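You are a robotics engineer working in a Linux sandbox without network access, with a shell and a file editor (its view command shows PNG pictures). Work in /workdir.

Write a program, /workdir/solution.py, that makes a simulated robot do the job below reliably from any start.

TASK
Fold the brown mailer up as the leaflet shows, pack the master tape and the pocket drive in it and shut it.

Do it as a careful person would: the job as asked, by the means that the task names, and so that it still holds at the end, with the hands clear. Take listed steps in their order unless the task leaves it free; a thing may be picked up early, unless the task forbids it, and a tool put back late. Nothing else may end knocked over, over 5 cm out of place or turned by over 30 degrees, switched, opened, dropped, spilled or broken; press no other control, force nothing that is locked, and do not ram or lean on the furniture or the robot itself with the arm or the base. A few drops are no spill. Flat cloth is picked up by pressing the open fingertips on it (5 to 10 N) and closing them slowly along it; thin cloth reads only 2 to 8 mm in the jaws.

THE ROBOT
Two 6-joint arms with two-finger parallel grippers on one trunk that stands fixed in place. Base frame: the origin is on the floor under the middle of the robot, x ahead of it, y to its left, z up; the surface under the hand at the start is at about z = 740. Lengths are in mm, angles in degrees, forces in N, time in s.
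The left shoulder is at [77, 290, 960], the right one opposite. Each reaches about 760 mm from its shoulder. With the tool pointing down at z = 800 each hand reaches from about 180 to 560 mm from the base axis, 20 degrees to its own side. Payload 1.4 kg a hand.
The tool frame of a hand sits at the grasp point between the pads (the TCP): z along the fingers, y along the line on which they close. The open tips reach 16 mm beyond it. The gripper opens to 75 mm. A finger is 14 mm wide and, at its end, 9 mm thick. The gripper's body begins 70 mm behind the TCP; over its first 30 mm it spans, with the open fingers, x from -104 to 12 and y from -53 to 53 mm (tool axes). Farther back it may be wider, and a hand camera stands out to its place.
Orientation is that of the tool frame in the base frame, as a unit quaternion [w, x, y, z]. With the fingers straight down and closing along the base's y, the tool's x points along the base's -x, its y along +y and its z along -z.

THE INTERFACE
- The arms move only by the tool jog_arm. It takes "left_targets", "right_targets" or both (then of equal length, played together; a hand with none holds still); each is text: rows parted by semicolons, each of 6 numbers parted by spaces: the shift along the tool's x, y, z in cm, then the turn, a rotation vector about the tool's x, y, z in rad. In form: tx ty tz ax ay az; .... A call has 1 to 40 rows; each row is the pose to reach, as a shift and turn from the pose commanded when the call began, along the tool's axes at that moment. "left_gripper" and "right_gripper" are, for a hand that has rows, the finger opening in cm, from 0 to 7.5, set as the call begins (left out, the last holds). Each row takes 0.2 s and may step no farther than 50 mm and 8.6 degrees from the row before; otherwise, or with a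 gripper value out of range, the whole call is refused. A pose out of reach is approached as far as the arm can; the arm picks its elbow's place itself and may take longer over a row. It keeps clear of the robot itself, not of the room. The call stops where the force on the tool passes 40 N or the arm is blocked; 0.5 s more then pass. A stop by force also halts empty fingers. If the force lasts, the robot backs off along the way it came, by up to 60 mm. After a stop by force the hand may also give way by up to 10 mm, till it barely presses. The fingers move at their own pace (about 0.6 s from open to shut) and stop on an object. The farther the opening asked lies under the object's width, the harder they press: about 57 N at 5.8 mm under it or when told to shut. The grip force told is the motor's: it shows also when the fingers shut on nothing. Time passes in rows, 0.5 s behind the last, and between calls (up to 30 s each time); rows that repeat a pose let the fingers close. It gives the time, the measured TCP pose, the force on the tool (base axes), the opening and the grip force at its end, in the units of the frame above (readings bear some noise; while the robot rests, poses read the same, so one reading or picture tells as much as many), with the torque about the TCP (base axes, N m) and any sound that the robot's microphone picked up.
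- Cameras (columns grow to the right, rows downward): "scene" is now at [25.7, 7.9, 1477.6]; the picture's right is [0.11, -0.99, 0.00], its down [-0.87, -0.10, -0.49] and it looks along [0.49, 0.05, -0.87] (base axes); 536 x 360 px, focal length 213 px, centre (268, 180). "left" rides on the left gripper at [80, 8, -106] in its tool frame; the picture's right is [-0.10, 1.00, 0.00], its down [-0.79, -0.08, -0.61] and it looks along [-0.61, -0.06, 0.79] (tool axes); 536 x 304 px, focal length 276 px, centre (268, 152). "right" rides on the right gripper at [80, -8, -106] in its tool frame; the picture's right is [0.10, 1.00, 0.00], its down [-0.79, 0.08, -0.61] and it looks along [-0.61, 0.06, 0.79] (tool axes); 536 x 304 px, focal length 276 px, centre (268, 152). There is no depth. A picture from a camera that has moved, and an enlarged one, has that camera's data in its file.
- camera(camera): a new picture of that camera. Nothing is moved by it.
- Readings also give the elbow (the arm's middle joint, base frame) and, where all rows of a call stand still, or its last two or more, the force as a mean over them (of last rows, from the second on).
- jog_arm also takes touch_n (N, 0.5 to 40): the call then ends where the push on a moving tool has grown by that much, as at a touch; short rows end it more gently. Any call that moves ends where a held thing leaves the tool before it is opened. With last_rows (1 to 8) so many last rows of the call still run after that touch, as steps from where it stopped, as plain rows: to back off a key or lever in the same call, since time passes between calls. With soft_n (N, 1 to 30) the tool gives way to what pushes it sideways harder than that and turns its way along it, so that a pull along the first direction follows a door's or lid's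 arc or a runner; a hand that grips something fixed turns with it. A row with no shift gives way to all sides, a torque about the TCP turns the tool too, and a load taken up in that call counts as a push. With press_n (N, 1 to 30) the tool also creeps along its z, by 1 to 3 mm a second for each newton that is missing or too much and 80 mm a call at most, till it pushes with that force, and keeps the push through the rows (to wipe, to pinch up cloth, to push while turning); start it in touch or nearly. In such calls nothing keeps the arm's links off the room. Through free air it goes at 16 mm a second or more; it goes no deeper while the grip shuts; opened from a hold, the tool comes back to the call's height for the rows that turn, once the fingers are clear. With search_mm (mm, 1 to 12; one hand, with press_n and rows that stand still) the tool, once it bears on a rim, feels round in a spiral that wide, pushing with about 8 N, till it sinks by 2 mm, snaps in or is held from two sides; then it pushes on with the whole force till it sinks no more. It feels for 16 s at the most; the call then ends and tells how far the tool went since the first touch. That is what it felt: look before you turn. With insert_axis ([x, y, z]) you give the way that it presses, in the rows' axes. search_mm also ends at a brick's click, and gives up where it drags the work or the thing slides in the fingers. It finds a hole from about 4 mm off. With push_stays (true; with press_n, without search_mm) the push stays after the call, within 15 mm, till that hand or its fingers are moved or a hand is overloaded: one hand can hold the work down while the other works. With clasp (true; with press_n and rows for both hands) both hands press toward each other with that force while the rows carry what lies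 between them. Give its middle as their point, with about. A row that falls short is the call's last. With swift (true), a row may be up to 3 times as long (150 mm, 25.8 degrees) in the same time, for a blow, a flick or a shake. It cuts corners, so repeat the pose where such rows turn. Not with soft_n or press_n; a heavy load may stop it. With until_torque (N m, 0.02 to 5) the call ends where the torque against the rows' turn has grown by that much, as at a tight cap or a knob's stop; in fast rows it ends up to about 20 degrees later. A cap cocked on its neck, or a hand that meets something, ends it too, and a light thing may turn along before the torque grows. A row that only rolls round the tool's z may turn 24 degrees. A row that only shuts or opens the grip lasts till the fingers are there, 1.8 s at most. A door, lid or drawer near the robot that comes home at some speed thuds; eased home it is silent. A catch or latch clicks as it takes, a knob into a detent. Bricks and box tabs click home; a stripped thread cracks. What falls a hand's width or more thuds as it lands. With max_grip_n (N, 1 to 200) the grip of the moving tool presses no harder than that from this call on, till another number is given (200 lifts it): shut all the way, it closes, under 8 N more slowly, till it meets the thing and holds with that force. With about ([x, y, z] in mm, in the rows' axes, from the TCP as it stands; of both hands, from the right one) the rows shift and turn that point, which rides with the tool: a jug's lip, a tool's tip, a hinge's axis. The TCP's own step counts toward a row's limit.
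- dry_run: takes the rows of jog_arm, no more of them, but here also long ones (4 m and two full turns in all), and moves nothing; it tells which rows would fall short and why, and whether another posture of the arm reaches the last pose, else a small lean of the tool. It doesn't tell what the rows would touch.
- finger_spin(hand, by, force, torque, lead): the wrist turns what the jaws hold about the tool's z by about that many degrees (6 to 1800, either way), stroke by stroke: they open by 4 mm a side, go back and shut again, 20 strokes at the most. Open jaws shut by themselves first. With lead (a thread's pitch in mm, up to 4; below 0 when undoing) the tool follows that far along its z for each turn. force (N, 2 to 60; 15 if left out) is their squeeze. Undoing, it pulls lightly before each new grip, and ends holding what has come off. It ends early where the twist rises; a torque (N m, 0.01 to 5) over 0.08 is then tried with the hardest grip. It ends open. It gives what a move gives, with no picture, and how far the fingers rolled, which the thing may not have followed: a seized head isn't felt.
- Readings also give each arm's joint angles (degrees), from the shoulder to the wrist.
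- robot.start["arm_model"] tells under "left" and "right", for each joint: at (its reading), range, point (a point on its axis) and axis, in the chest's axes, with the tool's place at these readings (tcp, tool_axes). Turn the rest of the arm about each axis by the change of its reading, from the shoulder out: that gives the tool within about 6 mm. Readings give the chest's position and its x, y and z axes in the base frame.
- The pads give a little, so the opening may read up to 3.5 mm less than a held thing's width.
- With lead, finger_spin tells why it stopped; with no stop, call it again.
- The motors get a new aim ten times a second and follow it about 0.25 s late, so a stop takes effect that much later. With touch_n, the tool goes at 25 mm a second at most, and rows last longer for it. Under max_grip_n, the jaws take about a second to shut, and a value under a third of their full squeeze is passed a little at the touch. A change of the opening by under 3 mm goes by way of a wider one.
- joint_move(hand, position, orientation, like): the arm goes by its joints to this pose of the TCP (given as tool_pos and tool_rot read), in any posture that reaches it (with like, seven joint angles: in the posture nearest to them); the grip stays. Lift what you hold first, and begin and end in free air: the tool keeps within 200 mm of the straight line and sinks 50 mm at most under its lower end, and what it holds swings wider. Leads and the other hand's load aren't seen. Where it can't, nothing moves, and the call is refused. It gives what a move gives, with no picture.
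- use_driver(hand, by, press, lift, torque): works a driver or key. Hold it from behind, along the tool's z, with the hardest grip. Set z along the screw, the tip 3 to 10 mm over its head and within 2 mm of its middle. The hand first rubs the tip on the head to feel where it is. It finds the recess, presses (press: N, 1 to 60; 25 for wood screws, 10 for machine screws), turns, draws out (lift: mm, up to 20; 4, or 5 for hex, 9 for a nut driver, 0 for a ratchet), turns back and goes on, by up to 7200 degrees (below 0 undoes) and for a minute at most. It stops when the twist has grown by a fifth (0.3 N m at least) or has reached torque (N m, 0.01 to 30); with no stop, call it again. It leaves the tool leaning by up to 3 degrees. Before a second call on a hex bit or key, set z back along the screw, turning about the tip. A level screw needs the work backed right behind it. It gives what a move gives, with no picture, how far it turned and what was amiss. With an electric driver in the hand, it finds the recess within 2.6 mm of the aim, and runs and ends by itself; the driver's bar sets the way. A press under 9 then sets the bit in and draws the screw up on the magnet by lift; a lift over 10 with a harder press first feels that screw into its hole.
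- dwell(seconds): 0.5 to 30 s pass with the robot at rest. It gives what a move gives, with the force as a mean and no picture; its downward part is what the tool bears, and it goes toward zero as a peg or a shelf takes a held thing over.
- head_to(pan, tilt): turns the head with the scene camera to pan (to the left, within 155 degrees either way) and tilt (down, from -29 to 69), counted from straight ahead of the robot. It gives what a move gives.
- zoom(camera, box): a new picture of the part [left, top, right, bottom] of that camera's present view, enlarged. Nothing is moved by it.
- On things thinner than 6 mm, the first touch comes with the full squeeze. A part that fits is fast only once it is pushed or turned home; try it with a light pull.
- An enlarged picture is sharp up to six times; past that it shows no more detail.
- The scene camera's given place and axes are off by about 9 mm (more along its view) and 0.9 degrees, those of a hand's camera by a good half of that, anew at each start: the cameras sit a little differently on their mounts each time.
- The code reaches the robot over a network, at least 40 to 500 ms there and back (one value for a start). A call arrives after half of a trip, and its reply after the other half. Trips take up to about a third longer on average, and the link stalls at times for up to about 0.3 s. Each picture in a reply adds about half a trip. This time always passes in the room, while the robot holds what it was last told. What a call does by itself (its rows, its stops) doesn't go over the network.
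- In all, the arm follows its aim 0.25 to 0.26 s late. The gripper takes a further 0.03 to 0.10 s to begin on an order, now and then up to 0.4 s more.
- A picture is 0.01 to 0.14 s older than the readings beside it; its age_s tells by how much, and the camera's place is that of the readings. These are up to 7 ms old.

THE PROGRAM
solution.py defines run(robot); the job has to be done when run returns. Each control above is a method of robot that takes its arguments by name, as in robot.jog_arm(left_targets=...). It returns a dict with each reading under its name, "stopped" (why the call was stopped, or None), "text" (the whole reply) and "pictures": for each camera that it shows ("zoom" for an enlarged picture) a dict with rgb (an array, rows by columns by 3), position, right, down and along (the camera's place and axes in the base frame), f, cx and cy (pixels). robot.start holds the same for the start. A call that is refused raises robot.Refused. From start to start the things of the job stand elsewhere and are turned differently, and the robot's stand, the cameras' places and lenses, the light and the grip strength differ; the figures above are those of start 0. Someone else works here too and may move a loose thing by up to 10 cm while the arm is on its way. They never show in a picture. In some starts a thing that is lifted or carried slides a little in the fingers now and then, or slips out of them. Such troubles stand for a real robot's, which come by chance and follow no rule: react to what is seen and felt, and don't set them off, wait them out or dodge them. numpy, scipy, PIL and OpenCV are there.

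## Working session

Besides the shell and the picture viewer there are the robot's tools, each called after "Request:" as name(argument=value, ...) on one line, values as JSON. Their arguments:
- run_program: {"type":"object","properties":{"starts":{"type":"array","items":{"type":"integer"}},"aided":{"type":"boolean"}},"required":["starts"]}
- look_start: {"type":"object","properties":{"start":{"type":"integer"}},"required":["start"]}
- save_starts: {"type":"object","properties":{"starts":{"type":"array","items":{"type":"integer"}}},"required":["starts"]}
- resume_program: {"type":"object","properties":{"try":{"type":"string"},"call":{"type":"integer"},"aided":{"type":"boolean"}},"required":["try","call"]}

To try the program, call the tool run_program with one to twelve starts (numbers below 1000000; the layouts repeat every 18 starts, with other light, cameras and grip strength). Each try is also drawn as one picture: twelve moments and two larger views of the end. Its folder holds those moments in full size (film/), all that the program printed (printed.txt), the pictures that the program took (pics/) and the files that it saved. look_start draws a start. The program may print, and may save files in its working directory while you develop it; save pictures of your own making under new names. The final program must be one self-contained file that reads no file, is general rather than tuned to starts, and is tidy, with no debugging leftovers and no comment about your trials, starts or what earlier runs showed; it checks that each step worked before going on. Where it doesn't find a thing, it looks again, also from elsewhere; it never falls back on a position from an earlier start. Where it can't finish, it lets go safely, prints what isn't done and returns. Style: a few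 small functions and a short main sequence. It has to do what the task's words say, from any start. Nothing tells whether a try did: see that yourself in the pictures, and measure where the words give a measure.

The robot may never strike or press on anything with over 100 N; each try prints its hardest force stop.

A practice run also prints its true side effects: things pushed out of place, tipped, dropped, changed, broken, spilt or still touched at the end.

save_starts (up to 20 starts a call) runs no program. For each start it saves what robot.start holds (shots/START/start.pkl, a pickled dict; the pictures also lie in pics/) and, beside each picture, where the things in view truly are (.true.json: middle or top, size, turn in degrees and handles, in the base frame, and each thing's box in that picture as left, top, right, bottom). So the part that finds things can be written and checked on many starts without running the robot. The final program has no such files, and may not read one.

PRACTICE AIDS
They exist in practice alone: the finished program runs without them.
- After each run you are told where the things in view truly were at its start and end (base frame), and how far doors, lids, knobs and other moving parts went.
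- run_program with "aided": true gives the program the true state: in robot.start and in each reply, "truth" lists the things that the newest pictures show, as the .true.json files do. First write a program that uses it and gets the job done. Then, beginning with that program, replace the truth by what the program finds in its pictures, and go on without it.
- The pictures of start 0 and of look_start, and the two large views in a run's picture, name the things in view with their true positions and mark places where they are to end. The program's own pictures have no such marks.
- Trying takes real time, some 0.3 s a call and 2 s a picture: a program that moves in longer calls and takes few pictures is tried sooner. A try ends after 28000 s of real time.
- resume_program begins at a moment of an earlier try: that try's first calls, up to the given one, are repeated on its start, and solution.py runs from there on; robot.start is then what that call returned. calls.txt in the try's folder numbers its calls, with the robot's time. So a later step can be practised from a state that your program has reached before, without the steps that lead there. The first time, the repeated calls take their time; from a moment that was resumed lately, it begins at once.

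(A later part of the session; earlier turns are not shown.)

```bash
cd /workdir && cat src/a_core.py src/m_job.py src/n_step.py
```

```text
"""Fold the brown mailer, pack the master tape and the pocket drive, and shut it.

Lengths are in mm, angles in degrees and forces in N. The mailer's frame has its origin on the table
under the middle of its floor, X along its length, Y toward the lid and Z up. A side is +1 (right) or -1.
"""
import re
from contextlib import suppress

import cv2
import numpy as np
from scipy.spatial.transform import Rotation

X, Y, Z = np.eye(3)
NAME = {1: 'right', -1: 'left'}
STIFFNESS = np.array([80, 80, 80, 10, 10, 10.])  # of the joints, N m per rad
FLEX = .055  # a loaded link gives way by this share of its joint's trail, and the readings don't show it
CUBE = np.mgrid[-1:2:2, -1:2:2, -1:2:2].reshape(3, -1).T
JOINTS = [0, 1, 3, 4, 5, 6]  # the third of the seven readings is no real joint
TIP = 16.  # the fingertips lie this far beyond the TCP


class Failed(Exception):
    """A step did not work and can't be put right."""


def vec(*values):
    return np.array(values, float)


def turn(axis, degrees=None):
    """The rotation about an axis, or the one given by a rotation vector in rad."""
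    axis = np.asarray(axis, float)
    return cv2.Rodrigues(axis if degrees is None else axis * np.radians(degrees))[0]


def rotvec(R):
    return Rotation.from_matrix(R).as_rotvec()


def wrap(degrees):
    return (degrees + 180) % 360 - 180


def sin(degrees):
    return np.sin(np.radians(degrees))


def cos(degrees):
    return np.cos(np.radians(degrees))


def hand(side, out=0, near=0, roll=0):
    """A hand pointing down with its camera toward the mailer's front, then rolled (camera outward)
    and leant outward and toward the front."""
    lean = turn(np.radians([near, side * out, 0]))
    return lean @ turn(Z, side * roll) @ np.array([-Y, -X, -Z]).T


class Frame:
    """A place and a rotation."""

    def __init__(self, p=(0, 0, 0), R=np.eye(3)):
        self.p, self.R = np.array(p, float), np.array(R, float)

    def __call__(self, points):
        return np.asarray(points, float) @ self.R.T + self.p

    def __matmul__(self, other):
        return Frame(self(other.p), self.R @ other.R)

    def inverse(self):
        return Frame(-self.R.T @ self.p, self.R.T)

    def toward(self, other, share):
        return Frame(self.p + (other.p - self.p) * share, self.R @ turn(rotvec(self.R.T @ other.R) * share))

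    def gap(self, other):
        return np.linalg.norm(self.p - other.p), np.degrees(np.linalg.norm(rotvec(self.R.T @ other.R)))

    @property
    def yaw(self):
        return np.degrees(np.arctan2(self.R[1, 0], self.R[0, 0]))


class Arm:
    """One arm's kinematics. Its poses are those of the point between the fingertips."""

    def __init__(self, side, reading, model):
        self.side, self.name = side, NAME[side]
        chest = Frame(reading['chest position'], np.array(reading['chest axes']).T)
        self.at = np.radians(model['at'])[JOINTS]
        self.limits = np.radians(np.add(model['range'], (.5, -.5)))[JOINTS].T
        self.limits[0, 2] = np.radians(25)  # a straight elbow might flip over
        self.points = chest(model['point'])[JOINTS]
        axes = (np.array(model['axis']) @ chest.R.T)[JOINTS]
        self.axes = axes / np.linalg.norm(axes, axis=1)[:, None]
        tool = Rotation.from_matrix(np.array(model['tool_axes']).T).as_matrix()
        self.home = chest @ Frame(model['tcp'], tool) @ Frame(TIP * Z)
        self.offset = np.zeros(6)  # from the joints' readings to their true angles
        self.shift = np.zeros(3)  # from where the arm is told to stand to where it does
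        self.mount = Frame()  # from where the hand's camera is told to sit to where it does
        self.read(reading)
        self.settle()

    def read(self, reading):
        w, x, y, z = reading[self.name + '_tool_rot']
        self.pose = Frame(reading[self.name + '_tool_pos'], Rotation.from_quat([x, y, z, w]).as_matrix()) @ Frame(TIP * Z)
        self.q = self.solve(self.pose, np.radians(reading[self.name + '_joint angles'])[JOINTS])[0]
        self.opening = reading[self.name + '_opening']

    def settle(self):
        """Takes the present pose as what the motors were last told."""
        self.sent = self.pose
        self.aim, self.push = self.true_pose(), np.zeros(3)

    def links(self, q):
        """The pose at these joint angles, and a point and the axis of each joint."""
        link, points, axes = Frame(), [], []
        for point, axis, angle in zip(self.points, self.axes, q - self.at):
            points.append(link(point))
            axes.append(link.R @ axis)
            R = turn(axis * angle)
            link = link @ Frame(point - R @ point, R)
        return link @ self.home, np.array(points), np.array(axes)

    def forward(self, q):
        """The pose and the Jacobian at these joint angles."""
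        pose, points, axes = self.links(q)
        return pose, np.vstack([np.cross(axes, pose.p - points).T, axes.T])

    def solve(self, pose, q):
        """The joint angles near q for a pose, and by how much they miss it. At a joint's limit the hand's rotation gives way first."""
        weight = vec(1, 1, 1, 40, 40, 40)
        for _ in range(40):
            now, J = self.forward(q)
            miss, J = weight * np.r_[pose.p - now.p, rotvec(pose.R @ now.R.T)], J * weight[:, None]
            for _ in range(2):
                step = np.linalg.solve(J.T @ J + (4 + 20 * np.linalg.norm(miss)) * np.eye(6), J.T @ miss)
                J = J * ~((q <= self.limits[0]) & (step < 0) | (q >= self.limits[1]) & (step > 0))
            q = np.clip(q + step, *self.limits)
            if np.abs(step).max() < 1e-4:
                break
        return q, np.linalg.norm(miss)

    def loaded(self, pose, push, q):
        """What to tell the soft joints so that they push with a force at a true pose."""
        q, miss = self.solve(Frame(-self.shift) @ pose, q)
        trail = self.forward(q)[1][:3].T @ push / 1000 / STIFFNESS
        return self.links(np.clip(q - self.offset + (1 + FLEX) * trail, *self.limits))[0], q, miss

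    def trail(self):
        return self.solve(self.sent, self.q)[0] - self.q

    def force(self):
        """The force with which the fingertips push, from how far the joints trail."""
        weight = vec(1, 1, 1, 6, 6, 6)
        lever = self.forward(self.q)[1][:3].T * weight[:, None] / 1000
        return np.linalg.lstsq(lever, STIFFNESS * self.trail() * weight, rcond=None)[0]

    def true_pose(self):
        return Frame(self.shift) @ self.links(self.q + self.offset - FLEX * self.trail())[0]

    def fingers(self):
        """Points whose hulls cover the fingers and the palm."""
        pose = self.true_pose()
        corners = (7, -6, 8), (7, 8, 8), (-12, -6, 6), (-12, 8, 6), (16, -6, -75), (16, 32, -75), (-70, -6, -60), (-70, 32, -60)
        return [pose([(x, side * (self.opening / 2 + y), z) for x, y, z in corners]) for side in NAME] \
            + [pose((-45, 0, -88) + CUBE * (60, 75, 12))]

    def parts(self):
        """Points whose hulls cover the whole arm."""
        pose, joints = self.true_pose(), self.links(self.q + self.offset)[1] + self.shift
        rods = [(joints[1], joints[2], 48), (joints[2], joints[3], 40), (joints[3], joints[4], 48),
                (joints[4], pose((-44, 0, -120)), 36), (pose((0, 0, -135)), pose((85, 0, -128)), 18)]
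        return self.fingers() + [np.r_[a + CUBE * radius, b + CUBE * radius] for a, b, radius in rods]


def at(point, R, push=(0, 0, 0)):
    """A waypoint: where the fingertips go, how the hand stands and with what force it pushes."""
    return Frame(point, R), np.array(push, float)


class Hands:
    """Moves both arms along waypoints."""

    def __init__(self, robot):
        self.robot = robot
        self.arm = {side: Arm(side, robot.start, robot.start['arm_model'][name]) for side, name in NAME.items()}
        self.clicks = 0
        self.lost = True  # whether the motors' aim may differ from what they were last told

    def note(self, reply):
        if 'left_tool_pos' in reply:
            for arm in self.arm.values():
                arm.read(reply)
        self.clicks += 'click' in reply['text']
        return reply

    def plan(self, arm, way, frame, speed):
        """Rows (told pose, meant pose, force) through the waypoints."""
        rows, q, last, last_push, told = [], arm.q, arm.aim, arm.push, arm.sent
        for pose, push in way:
            pose, push = frame @ pose, frame.R @ push
            shift, angle = last.gap(pose)
            count = max(shift / (speed / 5), angle / 6.5, np.linalg.norm(push - last_push) / 5, .1)
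            for share in np.linspace(0, 1, int(np.ceil(count)) + 1)[1:]:
                meant, force = last.toward(pose, share), last_push + (push - last_push) * share
                before, (target, q, miss) = q, arm.loaded(meant, force, q)
                self.check(arm, q, miss)
                shift, angle = told.gap(target)
                parts = int(max(shift / 42, angle / 8, np.abs(q - before).max() / .16)) + 1
                rows += [(told.toward(target, (i + 1) / parts), meant, force) for i in range(parts)]
                told = target
            last, last_push = pose, push
        return rows

    def check(self, arm, q, miss):
        if miss > 25:
            raise Failed('a pose is out of reach of the %s hand' % arm.name)

    def move(self, ways, frame=Frame(), speed=100, grip=None):
        """Takes the hands through their waypoints together."""
        rows = {side: self.plan(self.arm[side], way, frame, speed) for side, way in ways.items()}
        count = max(len(r) for r in rows.values())
        rows = {side: [r[i * len(r) // count] for i in range(count)] for side, r in rows.items()}
        first, lack = 0, 0
        while first < count:
            reply = self.jog({side: own[first:first + 40] for side, own in rows.items()}, grip)
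            short = re.search(r'row (\d+):.*short by ([\d.]+) mm', reply['text'])  # such a row is its call's last
            last = min(count, first + (int(short[1]) if short else 40))
            for side, own in rows.items():
                arm = self.arm[side]
                arm.sent, arm.aim, arm.push = own[last - 1]
            if reply['stopped']:
                return self.go_on(reply['stopped'], {side: own[first:] for side, own in rows.items()}, speed)
            first, lack = last, lack + (float(short[2]) + 1 if short else 0)
            self.lost |= lack > 0
            if lack > 20 and first < count:
                raise Failed('a move fell short')

    def jog(self, rows, grip):
        call = {}
        for side, own in rows.items():
            arm = self.arm[side]
            steps = [(arm.sent @ Frame(-TIP * Z)).inverse() @ row[0] @ Frame(-TIP * Z) for row in own]
            call[arm.name + '_targets'] = '; '.join('%.3f %.3f %.3f %.5f %.5f %.5f' % (*s.p / 10, *rotvec(s.R)) for s in steps)
            if grip is not None:
                call[arm.name + '_gripper'] = grip / 10
        return self.note(self.robot.jog_arm(**call))

    def go_on(self, why, rows, speed):
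        """After a stop both arms go slack. A move that stopped only because card slid from the fingers is taken up again."""
        ways = {side: [(arm.aim, arm.push)] for side, arm in self.arm.items()}
        for arm in self.arm.values():
            arm.settle()
        self.lost = True
        row = re.search(r'row (\d+).*left the tool', why)
        if not row:
            raise Failed('a move was stopped')
        self.move({**ways, **{side: [r[1:] for r in own[int(row[1]) - 1:]] for side, own in rows.items()}}, speed=speed)

    def grip(self, side, opening, force=200):
        """Opens or shuts the fingers while the hand stands still, and gives the opening that they come to."""
        reply = self.note(self.robot.jog_arm(**{NAME[side] + '_targets': '0 0 0 0 0 0', NAME[side] + '_gripper': opening / 10}, max_grip_n=force))
        if reply['stopped']:
            self.go_on(reply['stopped'], {}, 100)
        return self.arm[side].opening

    def dwell(self, seconds):
        self.note(self.robot.dwell(seconds=seconds))

    def recover(self):
        """Tells both arms anew where to be, in the base frame. They must be in free air."""
        for arm in self.arm.values() if self.lost else ():
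            tcp = arm.sent @ Frame(-TIP * Z)
            x, y, z, w = Rotation.from_matrix(tcp.R).as_quat().tolist()
            like = np.insert(np.degrees(arm.q), 2, 0).tolist()
            with suppress(self.robot.Refused):
                self.note(self.robot.joint_move(hand=arm.name, position=tcp.p.tolist(), orientation=[w, x, y, z], like=like))
        self.lost = False


SHOULDER_PLATE = vec(20, 0, 850) + CUBE * (160, 400, 3)
HEAD_POSES = (0, 62), (0, 60), (8, 56), (-8, 66)


class Job:
    """The robot, and what it knows of the mailer."""

    def __init__(self, robot):
        self.robot = robot
        self.hands = Hands(robot)
        self.box = Frame((380, 0, 740), turn(Z, -90))
        self.angle = dict.fromkeys(list(PANELS)[1:], 0.)
        self.items = {}  # the frame under the middle of each item
        self.table = None
        self.gripping = set()  # the hands that grip the mailer
        self.scene = None  # the latest whole picture of the scene camera
        self.scene_mount = Frame()  # from where that camera is told to sit to where it does
        self.views = {side: [] for side in NAME}  # the hands' views of the flat blank

    def go(self, side, *way, **options):
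        return self.hands.move({side: way}, self.box, **options)

    def both(self, ways, **options):
        return self.hands.move(ways, self.box, **options)

    def now(self, side):
        return self.box.inverse() @ self.hands.arm[side].true_pose()

    def scene_picture(self, around=None):
        """A picture of the whole scene, or one enlarged to show these points."""
        if around is None:
            picture = self.scene = Picture(self.hands.note(self.robot.camera(camera='scene'))['pictures']['scene'])
        else:
            pixels, size = self.scene.project(self.scene.camera.inverse()(around)), vec(536, 360)
            half = size * np.clip(((pixels.max(axis=0) - pixels.min(axis=0)) / size).max(), 1 / 6, 1) / 2
            middle = np.clip((pixels.max(axis=0) + pixels.min(axis=0)) / 2, half, size - half)
            reply = self.robot.zoom(camera='scene', box=np.r_[middle - half, middle + half].tolist())
            picture = Picture(self.hands.note(reply)['pictures']['zoom'])
        picture.camera = picture.camera @ self.scene_mount
        picture.block([SHOULDER_PLATE, *self.hands.arm[1].parts(), *self.hands.arm[-1].parts()])
        return picture

    def hand_picture(self, side):
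        arm = self.hands.arm[side]
        picture = Picture(self.hands.note(self.robot.camera(camera=arm.name))['pictures'][arm.name])
        picture.camera = arm.true_pose() @ arm.pose.inverse() @ picture.camera @ arm.mount
        picture.block(arm.fingers() + self.hands.arm[-side].parts())
        return picture

    def panels(self, box=None, angle=None):
        return [(box or self.box) @ frame for frame in panel_frames(angle or self.angle).values()]

    def close_up(self, margin=25, changes=({},)):
        """An enlarged picture of the mailer, wide enough for it with each of these changes of its angles."""
        points = np.concatenate([self.box(corners({**self.angle, **change})) for change in changes])
        return self.scene_picture((points[:, None] + CUBE * (margin, margin, 0)).reshape(-1, 3))


def shifted(box, values):
    """The mailer's frame after a slide and a turn on the table."""
    return box @ Frame((values[0], values[1], 0), turn(Z, values[2]))


def look_for_blank(job):
    """Finds the flat blank anywhere on the table, and gives the close-up of it."""
    job.box = find_blank(job.scene_picture(), job.box.p[2])
    picture = job.close_up()
    values, edges = fit(picture, lambda v: picture.seen(job.panels(shifted(job.box, v))), np.zeros(3), vec(20, 20, 5), (14, 8, 4, 2))
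    job.box = shifted(job.box, values)
    if (edges.weight > .25).mean() < .4:
        raise Failed('the flat mailer is not to be seen')
    return picture


VIEWS = [((40, -20, 130), 15, 0, 0), ((20, 0, 80), 35, 0, 0), ((40, -20, 90), 25, 0, 75), ((70, -60, 90), 0, 25, 30), ((90, -70, 80), 0, -12, -15)]


def view_blank(job, side):
    """Notes where a hand's camera truly is, by its picture of the flat blank."""
    arm, picture = job.hands.arm[side], job.hand_picture(side)
    frames = picture.seen(job.panels())
    try:
        values = vec(0, 0, 0, *aim_camera(picture, frames))
        values, edges = fit(picture, lambda v: [nudge(v) @ f for f in frames], values, vec(15, 15, 15, 5, 5, 5), (20, 14, 10, 6, 3, 2))
    except Failed:
        return
    told = arm.true_pose().inverse() @ picture.camera @ arm.mount.inverse()
    found = (edges.weight > .25)
    say('view', side, len(found), found.mean().round(2), values)
    if found.sum() > 70 and found.mean() > .55:
        job.views[side].append((picture, arm.q - FLEX * arm.trail(), told, job.box.inverse() @ picture.camera @ nudge(values).inverse()))


def calibrate(job):
    """Finds the errors of both arms' joints and of all three cameras' mounts from the views of the blank."""
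    apex = vec(4.7, 39.9, 0) * [(1, 1, 1), (1, -1, 1)]
    tips = {}
    for side, views in job.views.items():
        if len(views) < 3:
            raise Failed('the %s hand does not see the mailer' % NAME[side])
        picture, _, told, _ = views[0]
        tips[side] = find_fingertips([view[0] for view in views], picture.project(told.inverse()(apex)))

    def misses(values):
        box, rows = shifted(Frame(values[3] * Z) @ job.box, values), []
        for side, own in zip(NAME, values[4:].reshape(2, -1)):
            offset, mount, shift = np.split(own, (6, 12))
            for picture, q, told, seen in job.views[side]:
                hand_by_eye = box @ seen @ (told @ nudge(mount)).inverse()
                gap = (Frame(shift) @ job.hands.arm[side].links(q + np.radians(offset))[0]).inverse() @ hand_by_eye
                rows += [gap.p, 3 * np.degrees(rotvec(gap.R))]
            rows += list(2 * (picture.project((told @ nudge(mount)).inverse()(apex)) - tips[side]))
        return np.concatenate(rows)

    values, spread = np.zeros(34), np.r_[15, 15, 1.5, 2, [.6, .5, .6, 3, 2, 2, 4, 4, 6, .35, .35, .35, 12, 12, 5] * 2]
    for tolerance in (30, 8, 3):
        values = adjust(misses, values, spread, tolerance, .6)
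    say('calibrated', values, 'rms', np.sqrt(np.mean(misses(values) ** 2)).round(2))
    for side, own in zip(NAME, values[4:].reshape(2, -1)):
        arm = job.hands.arm[side]
        arm.offset, arm.mount, arm.shift = np.radians(own[:6]), nudge(own[6:12]), own[12:]
        arm.aim = arm.true_pose()
    return shifted(Frame(values[3] * Z) @ job.box, values)


def learn_errors(job):
    """Shows the flat blank to both hands' cameras, and sets the arms and the scene camera right by it."""
    before = job.box
    stand = Frame(np.clip(job.box(MIDDLE), (320, -60, 0), (400, 110, 2000)), turn(Z, -90))
    job.views = {side: [] for side in NAME}
    for side in NAME:
        for point, *stance in VIEWS:
            job.hands.move({side: [at(vec(*point) * (side, 1, 1), hand(side, *stance))] * 3}, stand, speed=200, grip=75)
            view_blank(job, side)
        make_way(job, side)
    make_way(job, *NAME, high=True)
    picture = look_for_blank(job)
    if before.gap(job.box)[0] > 3:
        raise Failed('the flat mailer does not lie still')
    frames, true_box = picture.seen(job.panels()), calibrate(job)
    edges = Edges(picture, frames)
    edges.match(frames, 2)
    job.box = true_box
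    frames = picture.seen(job.panels())
    values = np.zeros(6)
    for tolerance in (30, 5, 1):
        values = adjust(lambda v: edges.misses([nudge(v) @ f for f in frames]), values, vec(7, 7, 10, .7, .7, .7), tolerance)
    job.scene_mount = job.scene_mount @ nudge(values).inverse()
    say('scene', values)


def round_lid(job, side, goal):
    """The way to a pose: over the top, if the lid stands in between."""
    now = job.now(side)
    between = job.angle['back wall'] > 30 and min(now.p[1], goal.p[1]) < 0 and max(now.p[1], goal.p[1]) > 90 and min(now.p[2], goal.p[2]) < 240
    return [at((*pose.p[:2], 245), pose.R) for pose in (now, goal) if between] + [at(goal.p, goal.R)]


def make_way(job, *sides, high=False):
    """Takes hands out of the scene camera's sight of the mailer, or high up, of the whole table."""
    stand = job.box.inverse() @ Frame((380, 0, job.box.p[2]), turn(Z, -90))
    goals = {side: Frame((side * 275, -30, 330), hand(side, 0, 50, 15)) if high else Frame((side * 270, -70, 190), hand(side, 20, 0, 30)) for side in sides}
    job.both({side: round_lid(job, side, stand @ goal) for side, goal in goals.items()}, speed=220)
    job.hands.recover()


def survey(job):
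    """Finds the blank, learns the errors of the arms and cameras, and maps the table."""
    for pan, tilt in HEAD_POSES:
        job.hands.note(job.robot.head_to(pan=pan, tilt=tilt))
        try:
            make_way(job, *NAME, high=True)
            look_for_blank(job)
            make_way(job, *NAME)
            learn_errors(job)
            job.table = Table(job.scene_picture(), job.box)
            return
        except Failed as failure:
            report(job, 'FAILED %s' % failure)
            trouble = failure
    raise trouble


def family(names):
    """The numbers of these panels and of all that hang on them."""
    names = set(names)
    for name, panel in PANELS.items():
        if panel[0] in names:
            names.add(name)
    return [i for i, name in enumerate(PANELS) if name in names]


def search_place(job, picture, unsure, reach):
    """Slides and turns the model on the table till the panels whose angles are known lie on the picture."""
    slides = np.mgrid[-reach:reach + 1:4, -reach:reach + 1:4].reshape(2, -1).T
    best = (-1,)
    for yaw in np.arange(-(reach // 8), reach // 8 + 1) * 3:
        frames = [picture.seen(job.panels(shifted(job.box, (*slide, yaw)))) for slide in ((0, 0), (1, 0), (0, 1))]
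        edges = Edges(picture, frames[0])
        edges.keep(~np.isin(edges.panel, family(unsure)))
        drift = np.stack([edges.pixels(f) - edges.pixels(frames[0]) for f in frames[1:]], axis=1)
        score = edges.score(frames[0], slides @ drift, 2.5).sum(axis=0)
        best = max(best, (score.max(), *slides[score.argmax()], yaw))
    job.box = shifted(job.box, best[1:])


def search_angle(job, picture, name, angles, unsure):
    """Tries the angles for one crease and keeps the one that suits the picture best."""
    names = name, name.replace('wall top', 'inner wall')  # the creases on both sides of a wall's narrow top bend together

    def merit(angle):
        frames = picture.seen(job.panels(angle={**job.angle, **dict.fromkeys(names, angle)}))
        edges = Edges(picture, frames)
        edges.keep(~np.isin(edges.panel, family(unsure)))
        return (edges.score(frames, np.linspace(-2, 2, 3)[:, None] * edges.normal[:, None], 1.2).max(axis=1) - .5).sum()
    job.angle.update(dict.fromkeys(names, max(angles, key=merit)))


def look(job, unsure=None):
    """Measures the mailer's place and all its angles. Unsure gives a range for those that may have changed much."""
    unsure, known, results = unsure or {}, (job.box, job.angle), []
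    for reach in 24, 112:
        picture = job.close_up(reach + 20, [{name: ends[i] for name, ends in unsure.items()} for i in (0, 1)])
        job.angle = dict(job.angle)
        try:
            results.append((measure(job, picture, unsure, reach), job.box, job.angle))
            job.fit = results[-1][0]; looked(job, picture)
        finally:
            job.box, job.angle = known
        if results[-1][0] > .7:
            break
    share, box, angle = max(results, key=lambda result: result[0])
    if share < .55:
        raise Failed('the mailer is not to be made out')
    job.box, job.angle = box, angle


def look_well(job, unsure=None):
    """Looks at the mailer; if need be again, with the hands high up and the head turned."""
    for pan, tilt in HEAD_POSES[1:]:
        with suppress(Failed):
            return look(job, unsure)
        make_way(job, *NAME, high=True)
        job.hands.note(job.robot.head_to(pan=pan, tilt=tilt))
        job.scene_picture()
    look(job, unsure)


def measure(job, picture, unsure, reach):
    """Fits the model to a picture, and gives the share of its edges that are found."""
    search_place(job, picture, unsure, reach)
    for i, (name, (low, high)) in enumerate(unsure.items()):
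        search_angle(job, picture, name, np.arange(low, high + 1, 2 if name == 'back wall' else 4), list(unsure)[i + 1:])
    names, start = list(job.angle), vec(*job.angle.values())

    def frames_for(values):
        return picture.seen(job.panels(shifted(job.box, values), dict(zip(names, start + values[3:]))))
    spread = np.r_[4, 4, 2, np.where(np.abs(start) > 3, 5., 1.5)]
    values, edges = fit(picture, frames_for, np.zeros(len(spread)), spread, (8, 5, 3))
    job.box, job.angle = shifted(job.box, values), dict(zip(names, start + values[3:]))
    return (edges.weight > .25).mean()


def hold(job, side, point, R, push=(0, 0, -18)):
    """Presses shut fingertips on the card."""
    point = vec(*point, 5)
    job.go(side, at(point + 85 * Z, R), at(point + 14 * Z, R), speed=220, grip=0)
    job.go(side, at(point - 4 * Z, R), speed=60)
    job.go(side, at(job.now(side).p, R, push))


def grip_panel(job, side, name, point, R, force, angle=91):
    """Grips a panel that stands about upright, sets its wall to an angle and presses the mailer on the table by it."""
    upright = Frame(point, R)
    now = panel_frames(job.angle)[name] @ panel_frames({'front wall': angle, 'back wall': angle})[name].inverse() @ upright
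    rolled = R @ turn(rotvec(R.T @ now.R) * (.3, 1, 1))  # the arm can't follow the whole slant of the lid
    job.go(side, *round_lid(job, side, Frame(now(-95 * Z), rolled)), speed=220, grip=56)
    job.go(side, at(now.p, rolled), speed=100)
    job.gripping.add(side)
    if not 1 < job.hands.grip(side, 0) < 8:
        raise Failed('the fingers missed the ' + name)
    job.go(side, at(upright.p + (job.now(side).p - now.p) * (1, 0, 1), R, -force * Z / 2), speed=50)
    job.go(side, at(job.now(side).p, R, -force * Z))
    job.angle[name.replace('lid', 'back wall')] = angle - 1


def grip_front(job, side, x=48, out=30, force=16):
    grip_panel(job, side, 'front wall', (side * x, -51, 35), hand(side, out, -1, 90), force)


def lift_off(job, *sides, height=110):
    """Takes the load off the hands, lets go and draws them back along the fingers."""
    for side in job.gripping & set(sides):
        job.go(side, at(job.now(side).p, job.now(side).R))
        job.hands.grip(side, 45)
        job.gripping.remove(side)
        job.go(side, at(job.now(side)(-70 * Z), job.now(side).R), speed=150)
    now = {side: job.now(side) for side in sides}
    job.both({side: [at(pose.p, pose.R), at(pose(-max(0, height - pose.p[2]) * Z), pose.R)] for side, pose in now.items()}, speed=200)


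def withdraw(job):
    """Lets go and takes both hands clear, even if a move is stopped on the way."""
    for _ in range(3):
        with suppress(Failed):
            lift_off(job, *NAME)
            return make_way(job, *NAME)
    raise Failed('the hands are caught')


def attempt(job, what, step, done, unsure=None, tries=5):
    """Repeats a step till a new picture shows that it has worked. Unsure names the angles that it changes, with their ranges."""
    for _ in range(tries):
        if done():
            return
        try:
            step(job)
        except Failed as trouble:
            report(job, 'FAILED %s' % trouble, '', 1, -1)
        withdraw(job)
        look_well(job, unsure)
    if not done():
        raise Failed('could not ' + what)
```

```bash
cd /workdir && cat src/o_place.py src/o_things.py src/d_table.py
```

```text
MIDDLE = vec(0, 45, 0)  # the flat blank lies within 230 mm of this point
SLIDING = .42  # friction of card on the table


def placed(job, point, where, yaw):
    """The mailer's frame with this point of it at this place."""
    R = turn(Z, yaw)
    return Frame(vec(*where, job.box.p[2]) - R @ (point * vec(1, 1, 0)), R)


def best_place(job, point, where, yaws, landings, angle=None):
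    """The mailer's frame with a point of it near a place: clear of other things at each yaw, and at the last with room to land a finger at some spots."""
    places = np.insert(np.mgrid[-90:91:5, -90:91:5].reshape(2, -1).T + where, 2, 0, axis=1)[:, None]
    clear = job.table.clear(places + np.concatenate([(corners(angle or {}) - point) @ turn(Z, yaw).T for yaw in yaws]))
    inside = job.table.inside(places + (np.array(landings) - point) @ turn(Z, yaws[-1]).T)
    lack = np.maximum(15 - clear.min(axis=1), 0) + np.maximum(22 - inside.min(axis=1), 0)
    return placed(job, point, places[np.argmin(np.linalg.norm(places[:, 0, :2] - where, axis=1) + 5 * lack), 0, :2], yaws[-1])


def blank_place(job):
    """Where the front wall's edge is handy for the right hand and the lid's wing for the left, and neither is too near the trunk."""
    places = [best_place(job, MIDDLE, (400, 40), [yaw], [(26, -124, 0), (-92, 211, 0)]) for yaw in (-47, -41, -35)]
    return next((place for place in places if place.p[0] > 340), places[-1])


def tray_place(job, side=0):
    """Where the mailer stands once its walls are up, with room to fold the flap on one side."""
    return best_place(job, np.zeros(3), (386, 25), [-90], [(side * 224, -27, 0)], {'front wall': 90, 'back wall': 66})


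def lies_at(job, goal, point=(0, 0, 0), turned=4):
    return np.linalg.norm(job.box(point) - goal(point)) < 11.5 and abs(wrap(job.box.yaw - goal.yaw)) < turned


def slide(job, sides, goal, force, extra=1.):
    """Takes the mailer to the goal with hands that press on it or grip it."""
    grasps, start, twist = {side: job.now(side) for side in sides}, job.box, wrap(goal.yaw - job.box.yaw)
    pivot = np.mean([grasp.p for grasp in grasps.values()], axis=0)
    poses = [placed(job, pivot, (start(pivot) + share * (goal(pivot) - start(pivot)))[:2], start.yaw + share * twist)
             for share in np.linspace(0, extra, 9)]
    ways = {}
    for side, grasp in grasps.items():
        path = [pose @ grasp for pose in poses]
        heading = np.gradient([step.p for step in path], axis=0)
        heading /= np.linalg.norm(heading, axis=1)[:, None] + .3
        ways[side] = [(path[0], -force * Z)] + [(step, force * (SLIDING * h - Z)) for step, h in zip(path, heading)]
    job.hands.move(ways, speed=90)
    job.box = goal


def press_spots(start, goal):
    """For each hand, a spot well inside the blank, far out on its own side and clear of the trunk, and how the hand stands there."""
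    inside = cv2.erode(np.uint8(LABELS >= 0), np.ones((57, 57)))[::20, ::20]
    spots, pose = np.insert(np.argwhere(inside)[:, ::-1] * 10. - GRID, 2, 0, axis=1), start.toward(goal, .5)
    ahead, left, _ = (pose(spots) - (370, pose(MIDDLE)[1], 0)).T
    cost = .8 * np.maximum(np.abs(ahead) - 15, 0) + 3 * np.maximum(305 - np.minimum(start(spots), goal(spots))[:, 0], 0)
    return {side: (spots[np.argmin(np.abs(left + side * 125) + cost)], turn(Z, -90 - pose.yaw) @ hand(side, out=28, roll=72)) for side in NAME}


def drag(job):
    """Presses the fingertips of both hands on the flat blank, and slides and turns it toward its place."""
    goal = blank_place(job)
    twist = wrap(goal.yaw - job.box.yaw)
    if abs(twist) > 48:
        goal = best_place(job, MIDDLE, (400, 40), job.box.yaw + np.sign(twist) * np.arange(0, 45, 11), [MIDDLE])
    spots = press_spots(job.box, goal).items()
    job.both({side: [at(spot + 75 * Z, R), at(spot + 18 * Z, R)] for side, (spot, R) in spots}, speed=220, grip=0)
    job.both({side: [at(spot + 2 * Z, R)] for side, (spot, R) in spots}, speed=50)
    slide(job, NAME, goal, 6, 1.1)
    report(job, 'dragged', '', 1, -1)


def place_blank(job):
    attempt(job, 'turn the flat mailer', drag, lambda: lies_at(job, blank_place(job), MIDDLE, 6), tries=9)


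def place_tray(job, side=0):
    """Moves the mailer by its front wall."""
    def carry(job):
        grip_front(job, -1, 28, 9, 0)
        slide(job, [-1], goal, 0)
        report(job, 'carried', '', -1)
    goal = tray_place(job, side)
    attempt(job, 'set the mailer straight', carry, lambda: lies_at(job, goal), {'back wall': (56, 100)})


HAND_VIEWS = [at((260, -90, 190), hand(1, 0, -25)), at((360, 10, 190), hand(1, 0, 0, 90)), at((240, 30, 190), hand(1, 0, 0, 90))]


def item_views(job):
    """Pictures of the table: first the scene camera's, then the right hand's from several places."""
    make_way(job, 1, high=True)
    yield job.scene_picture(vec(450, -130, job.box.p[2]) + CUBE * (260, 380, 0))
    for view in HAND_VIEWS:
        job.hands.move({1: [view]}, Frame((380, 0, job.box.p[2]), turn(Z, -90)), speed=220, grip=0)
        yield job.hand_picture(1)


def see_items(job, names):
    """Finds items anywhere on the table."""
    best = dict.fromkeys(names, (0, None))
    for picture in item_views(job):
        job.table.crop(picture)
        for name in names:
            if best[name][0] < .55:
                best[name] = max(best[name], find_item(picture, name, vec(450, -130, job.box.p[2]), 380), key=lambda found: found[0])
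                saw(job, picture, name, *best[name])
        if min(score for score, _ in best.values()) >= .55:
            break
    make_way(job, 1)
    for name, (score, item) in best.items():
        if score < .3:
            raise Failed('the %s is not to be seen' % name)
        job.items[name] = item
        job.table.forget(item.p, 85)


def from_shoulder(job, points):
    return np.asarray(points)[..., :2] - job.hands.arm[1].points[0, :2]


def from_walls(job, point):
    """How far a point of the table lies from all card that stands up."""
    card = job.box(corners(job.angle))
    return np.linalg.norm((card - point)[card[:, 2] > point[2] + 30, :2], axis=1).min(initial=1000)


def reaching(job, point):
    """How the right hand stands to press on a point: it leans toward its shoulder when far, away from it when near, and away from upright card."""
    x, y = from_shoulder(job, point)
    near = np.interp(np.hypot(x, y), [150, 290, 400, 650], [-25, 0, 0, 48])
    out = np.interp(from_walls(job, point), [110, 190], [28, -15])
    return turn(vec(y, -x, 0) / np.hypot(x, y), near) @ turn(Z, -90) @ hand(1, out, 0, 90)


def slide_item(job, name, goal):
    """Presses shut fingers on an item and slides it over the table."""
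    start = job.items[name](ITEMS[name] * Z)
    path = np.linspace(start, (*goal[:2], start[2]), 12)
    R, heading = reaching(job, start), (path[-1] - start) / (np.linalg.norm(path[-1] - start) + 1)
    job.hands.move({1: [at(start + 70 * Z - 30 * R[:, 2], R), at(start + 16 * Z, R)]}, speed=220, grip=0)
    job.hands.move({1: [at(start, R), at(start, R, -7 * Z), at(start, R, -7 * Z)]}, speed=50)
    if job.hands.arm[1].true_pose().p[2] < start[2] - 11:
        raise Failed('the fingers missed the ' + name)
    job.hands.move({1: [at(point, reaching(job, point), 7 * (SLIDING * heading - Z)) for point in path]}, speed=110)
    report(job, 'slid ' + name, '', 1)


def from_card(job, points):
    card = job.box(EDGE_POINT[CUT])[:, :2]
    return np.where(panel_at(job.box.inverse()(points)) < 0, np.linalg.norm(points[:, None, :2] - card, axis=2).min(axis=1), 0)


def room(job, points):
    """How far an item at these points would lie outside the space in which the blank is turned and folded."""
    across, along, _ = tray_place(job, 1).inverse()(points).T
    turning = np.linalg.norm((points - blank_place(job)(MIDDLE))[:, :2], axis=1) - 275
    return np.min([turning, np.maximum(np.abs(along + 20) - 95, across - 365), from_card(job, points) - 65], axis=0)


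def free_spot(job, name, lack):
    """The best spot to slide an item to: where nothing is lacking, well on the table, in easy reach and clear of the other item."""
    points, start = job.table.points[::2, ::2].reshape(-1, 3), job.items[name].p
    points = points[job.table.inside(points) > 40]
    reach = np.linalg.norm(from_shoulder(job, points), axis=1)
    cost = 20 * (np.maximum(lack(points), 0) + np.maximum(65 - job.table.inside(points), 0) + np.maximum(65 - job.table.clear(points), 0))
    cost += 2 * np.maximum(np.abs(reach - 335) - 90, 0) + .3 * np.linalg.norm(points - start, axis=1)
    for other in job.items.keys() - {name}:
        gaps = np.linalg.norm(np.linspace(start, points, 12) - job.items[other].p, axis=2)
        cost += 20 * np.maximum(125 - gaps[-1], 0) + 4 * np.maximum(95 - gaps.min(axis=0), 0)
    return points[cost.argmin()]


def clear_space(job):
    """Slides the items out of the way of the folding. The left hand holds the blank down if one lies on it."""
    def in_the_way():
        see_items(job, ITEMS)
        spare = {name: room(job, item.p[None])[0] for name, item in job.items.items()}
        return sorted((name for name in ITEMS if spare[name] < -12), key=spare.get)
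    for _ in range(7):
        names = in_the_way()
        if not names:
            return
        try:
            if from_card(job, job.items[names[-1]].p[None])[0] < 50:
                spot, R = press_spots(job.box, job.box)[-1]
                hold(job, -1, spot[:2], R, -12 * Z)
            slide_item(job, names[-1], free_spot(job, names[-1], lambda points: 10 - room(job, points)))
        except Failed as trouble:
            report(job, 'FAILED %s' % trouble, '', 1, -1)
        withdraw(job)
        look_well(job)
    raise Failed('could not slide the %s out of the way' % ' and the '.join(names))


def grasp_stance(job, item):
    """How the right hand can stand to grip an item across its width, or None."""
    arm = job.hands.arm[1]
    if item.p[0] > 280 and job.table.clear(item.p[None])[0] > 50 and from_walls(job, item.p) > 135:
        for grasp in sorted((item, item @ Frame(R=turn(Z, 180))), key=lambda grasp: grasp.gap(job.box)[1]):
            for out in 0, 12, -12:
                q, miss = arm.solve(grasp @ Frame((15, 0, 60), hand(1, out, 0, 90)), arm.q)
                if miss < 1 and np.minimum(q - arm.limits[0], arm.limits[1] - q).min() > .1:
                    return grasp, hand(1, out, 0, 90)
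    return None


def holds(job, name):
    if abs(job.hands.arm[1].opening - ITEMS[name][1]) > 6:
        raise Failed('the %s is not in the fingers' % name)


def pick_up(job, name, grasp, R):
    """Checks an item's place with the hand's camera, and grips it. Gives the pose of the grip."""
    job.hands.move({1: [at((15, 0, 110), R), at((15, 0, 60), R)]}, grasp, speed=220, grip=75)
    picture = job.hand_picture(1)
    score, item = find_item(picture, name, grasp.p, 40)
    saw(job, picture, name, score, item)
    twist = wrap(2 * (item.yaw - grasp.yaw)) / 2
    if score < .5 or abs(twist) > 15:
        raise Failed('the %s has been moved' % name)
    grasp = Frame(item.p, turn(Z, twist) @ grasp.R)
    job.hands.move({1: [at(32 * Z, R), at(6 * Z, R)]}, grasp, speed=80)
    job.hands.grip(1, 0)
    report(job, 'gripped', '', 1)
    return grasp @ Frame(6 * Z, R)


def lay_in(job, name, level):
    """Carries an item, as low as the wall allows, to the middle of the mailer and lays it down at this height."""
    R, pose = turn(X, 7) @ hand(1, 5, 0, 90), job.now(1)
    holds(job, name)
    way = [at((x, pose.p[1], 40), pose.R) for x in (pose.p[0], max(pose.p[0], 270))] + [at((270, -25, 42), R), at((175, -25, 45), R)]
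    job.go(1, *way, at((165, -28, 92), R), at((0, -20, 90), R), at((0, -4, 75), R), speed=130)
    holds(job, name)
    job.go(1, at((0, 4, level + 11), R), speed=60)
    report(job, 'lowered', 'l fw', 1)
    job.hands.grip(1, ITEMS[name][1] + 6)
    job.go(1, at((0, -4, level + 70), R), at((0, -25, 120), R), speed=100)


def fetch(job, name, level):
    """Packs an item, or first slides it to where the hand can grip it."""
    see_items(job, [name])
    stance = grasp_stance(job, job.items[name])
    if stance is None:
        handy = job.box((315, -10, 0))
        return slide_item(job, name, free_spot(job, name, lambda points: np.linalg.norm(points - handy, axis=1) - 45))
    picked = pick_up(job, name, *stance)
    try:
        lay_in(job, name, level)
    except Failed:
        job.hands.move({1: [at(100 * Z, picked.R), at(2 * Z, picked.R)]}, Frame(picked.p), speed=130)
        job.hands.grip(1, 75)
        raise


def is_packed(job, name, level):
    picture = job.close_up()
    score, item = find_item(picture, name, job.box(level * Z), 40)
    saw(job, picture, name, score, item)
    return score > .35 and (np.abs(job.box.inverse()(item.p)[:2]) < (40, 28)).all()


def pack(job):
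    level = 3
    for name, size in ITEMS.items():
        attempt(job, 'pack the ' + name, lambda job: fetch(job, name, level), lambda: is_packed(job, name, level), tries=8)
        job.items.pop(name, None)
        level += size[2]


ITEMS = {'master tape': vec(80, 58, 17), 'pocket drive': vec(88, 46, 16)}
LOOKS = {'master tape': ((165, 45, 35), (0, -8), (39, 20)), 'pocket drive': ((52, 80, 130), (10, 0), (26, 12))}
GREY, CREAM = (100, 93, 82), (195, 168, 140)  # the table and the labels; LOOKS gives each body's colour and its label's middle and half size
CELL = 5  # of the table's map
SQUARE = vec(1, 1, 1, -1, -1, -1, -1, 1).reshape(4, 2)


def shades(rgb):
    """How far colours are redder than any brown, like the tape, and bluer than grey, like the drive, and how bright they are."""
    red, green, blue = np.log(np.float32(rgb) + 10).transpose(2, 0, 1)
    return np.dstack([np.maximum(red - 2 * green + blue - .05, 0), np.maximum(blue - red, 0), green * .7])


def from_above(picture, image, middle, reach, step):
    """A view of a level square from above: its points, and the image at them."""
    points = middle + np.insert(np.mgrid[-reach:reach + 1:step, -reach:reach + 1:step], 2, 0, axis=0).T
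    return points, sample(image, picture.project(picture.camera.inverse()(points)))


def item_pattern(name, yaw, foot, labelled):
    """An item as it looks from above, a pixel to the mm. Its lower face shows beside its top, shifted by foot."""
    colour, middle, half = LOOKS[name]
    image, R = np.full((116, 116, 3), GREY, np.uint8), turn(Z, yaw)[:2, :2].T
    top = SQUARE * (ITEMS[name][:2] / 2 - 1) @ R + 57.5
    cv2.fillConvexPoly(image, cv2.convexHull(np.int32(np.r_[top, top + foot] * 16)), colour, shift=4)
    if labelled:
        cv2.fillConvexPoly(image, np.int32(((SQUARE * half + middle) @ R + 57.5) * 16), CREAM, shift=4)
    return image


def match_item(picture, name, middle, reach, step, yaws, labelled):
    """How well an item's top fits at the best place within reach of a point, that place and its yaw."""
    size, eye = 116 // step, picture.camera.p - middle
    image = np.dstack([cv2.GaussianBlur(picture.rgb, (0, 0), .4 * step * picture.f / np.linalg.norm(eye)), picture.free])
    points, view = from_above(picture, image, middle, reach + 58, step)
    view, seen = shades(view[..., :3]), view[..., 3] > .5
    view[~seen] = np.median(view[seen], axis=0) if seen.any() else 0
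    disc = np.float32(np.hypot(*np.mgrid[:size, :size] - (size - 1) / 2) < size / 2)[..., None]

    def total(image, kernel):
        return cv2.matchTemplate(image, kernel, cv2.TM_CCORR)
    variance = total((view ** 2).sum(axis=2), disc) - sum(total(view[..., i], disc) ** 2 for i in range(3)) / disc.sum()
    coloured = np.clip(total(np.float32(view[..., list(ITEMS).index(name)] > .1), disc) * step ** 2 / 400, .2, 1)
    best = (-1,)
    for yaw in yaws:
        pattern = shades(cv2.resize(item_pattern(name, yaw, eye[:2] / eye[2] * ITEMS[name][2], labelled), (size, size), interpolation=cv2.INTER_AREA))
        pattern = (pattern - (pattern * disc).sum(axis=(0, 1)) / disc.sum()) * disc
        power = (pattern ** 2).sum()
        score = coloured * total(view, pattern) / np.sqrt(power * np.maximum(variance, power / 4))
        row, column = np.unravel_index(score.argmax(), score.shape)
        best = max(best, (score.max(), *points[row, column] + vec(1, 1, 0) * (size - 1) * step / 2, yaw))
    return best[0], vec(*best[1:4]), best[4]


def find_item(picture, name, near, reach):
    """How well an item fits within reach of a point under it, whichever face is up, and the frame under its middle."""
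    best = (-1, None)
    for labelled, trust in (True, 1), (False, .8):
        if best[0] < .6:
            _, top, yaw = match_item(picture, name, near + ITEMS[name] * Z, reach, 4, range(0, 360, 10), labelled)
            score, top, yaw = match_item(picture, name, top, 6, 1, yaw + np.arange(-12, 13, 1.5), labelled)
            if trust * score > best[0]:
                best = trust * score, Frame(top - ITEMS[name] * Z, turn(Z, yaw))
    return best


def depth(mask):
    """How far each cell of a map lies inside a region; below zero outside it."""
    inside, outside = (cv2.distanceTransform(np.uint8(cells), cv2.DIST_L2, 5) for cells in (mask, ~mask))
    return CELL * (inside - outside)


class Table:
    """A map of the table. It is the even grey surface round the flat blank."""

    def __init__(self, picture, blank):
        layers = np.dstack([picture.brown, picture.light, picture.free])
        self.points, view = from_above(picture, layers, vec(450, 0, blank.p[2]), 700, CELL)
        brown, light = (cv2.GaussianBlur(view[..., i], (0, 0), 1) for i in (0, 1))
        seen, from_card = depth(view[..., 2] > .5) > 15, -depth(panel_at(blank.inverse()(self.points)) >= 0)
        even = seen & (np.hypot(*np.gradient(light)) < .04) & (from_card > 10)
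        rim = even & (from_card < 50)
        even &= brown < np.median(brown[rim]) + .2
        patches = cv2.connectedComponents(cv2.morphologyEx(np.uint8(even), cv2.MORPH_OPEN, np.ones((3, 3))))[1]
        bare = np.isin(patches, patches[rim & (patches > 0) & (np.abs(light - np.median(light[rim])) < .3)])
        top = cv2.fillConvexPoly(np.zeros(bare.shape, np.uint8), cv2.convexHull(cv2.findNonZero(np.uint8(bare | (from_card < 0)))), 1) > 0
        self.edge = depth(top) + CELL
        self.taken = (depth(~top | seen & ~bare & (from_card > 25)) > CELL) & (np.linalg.norm(self.points[..., :2], axis=2) > 480)

    def forget(self, point, radius):
        self.taken &= np.linalg.norm((self.points - point)[..., :2], axis=2) > radius

    def read(self, layer, points):
        return sample(layer, (points - self.points[0, 0])[..., :2] / CELL)

    def inside(self, points):
        """How far points lie inside the table's edges."""
        return self.read(self.edge, points)

    def clear(self, points):
        """How far points lie from the walls and from what stands at the back of the table."""
        return self.read(-depth(self.taken), points)

    def crop(self, picture):
        """Marks all but the table as hidden in a picture. The table may go on under the robot's shoulders."""
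        points = picture.on_plane(np.indices(picture.free.shape[::-1]).T, self.points[0, 0, 2] + 10)
        picture.free *= self.inside(np.maximum(points, (250, -np.inf, 0))) > -12
```

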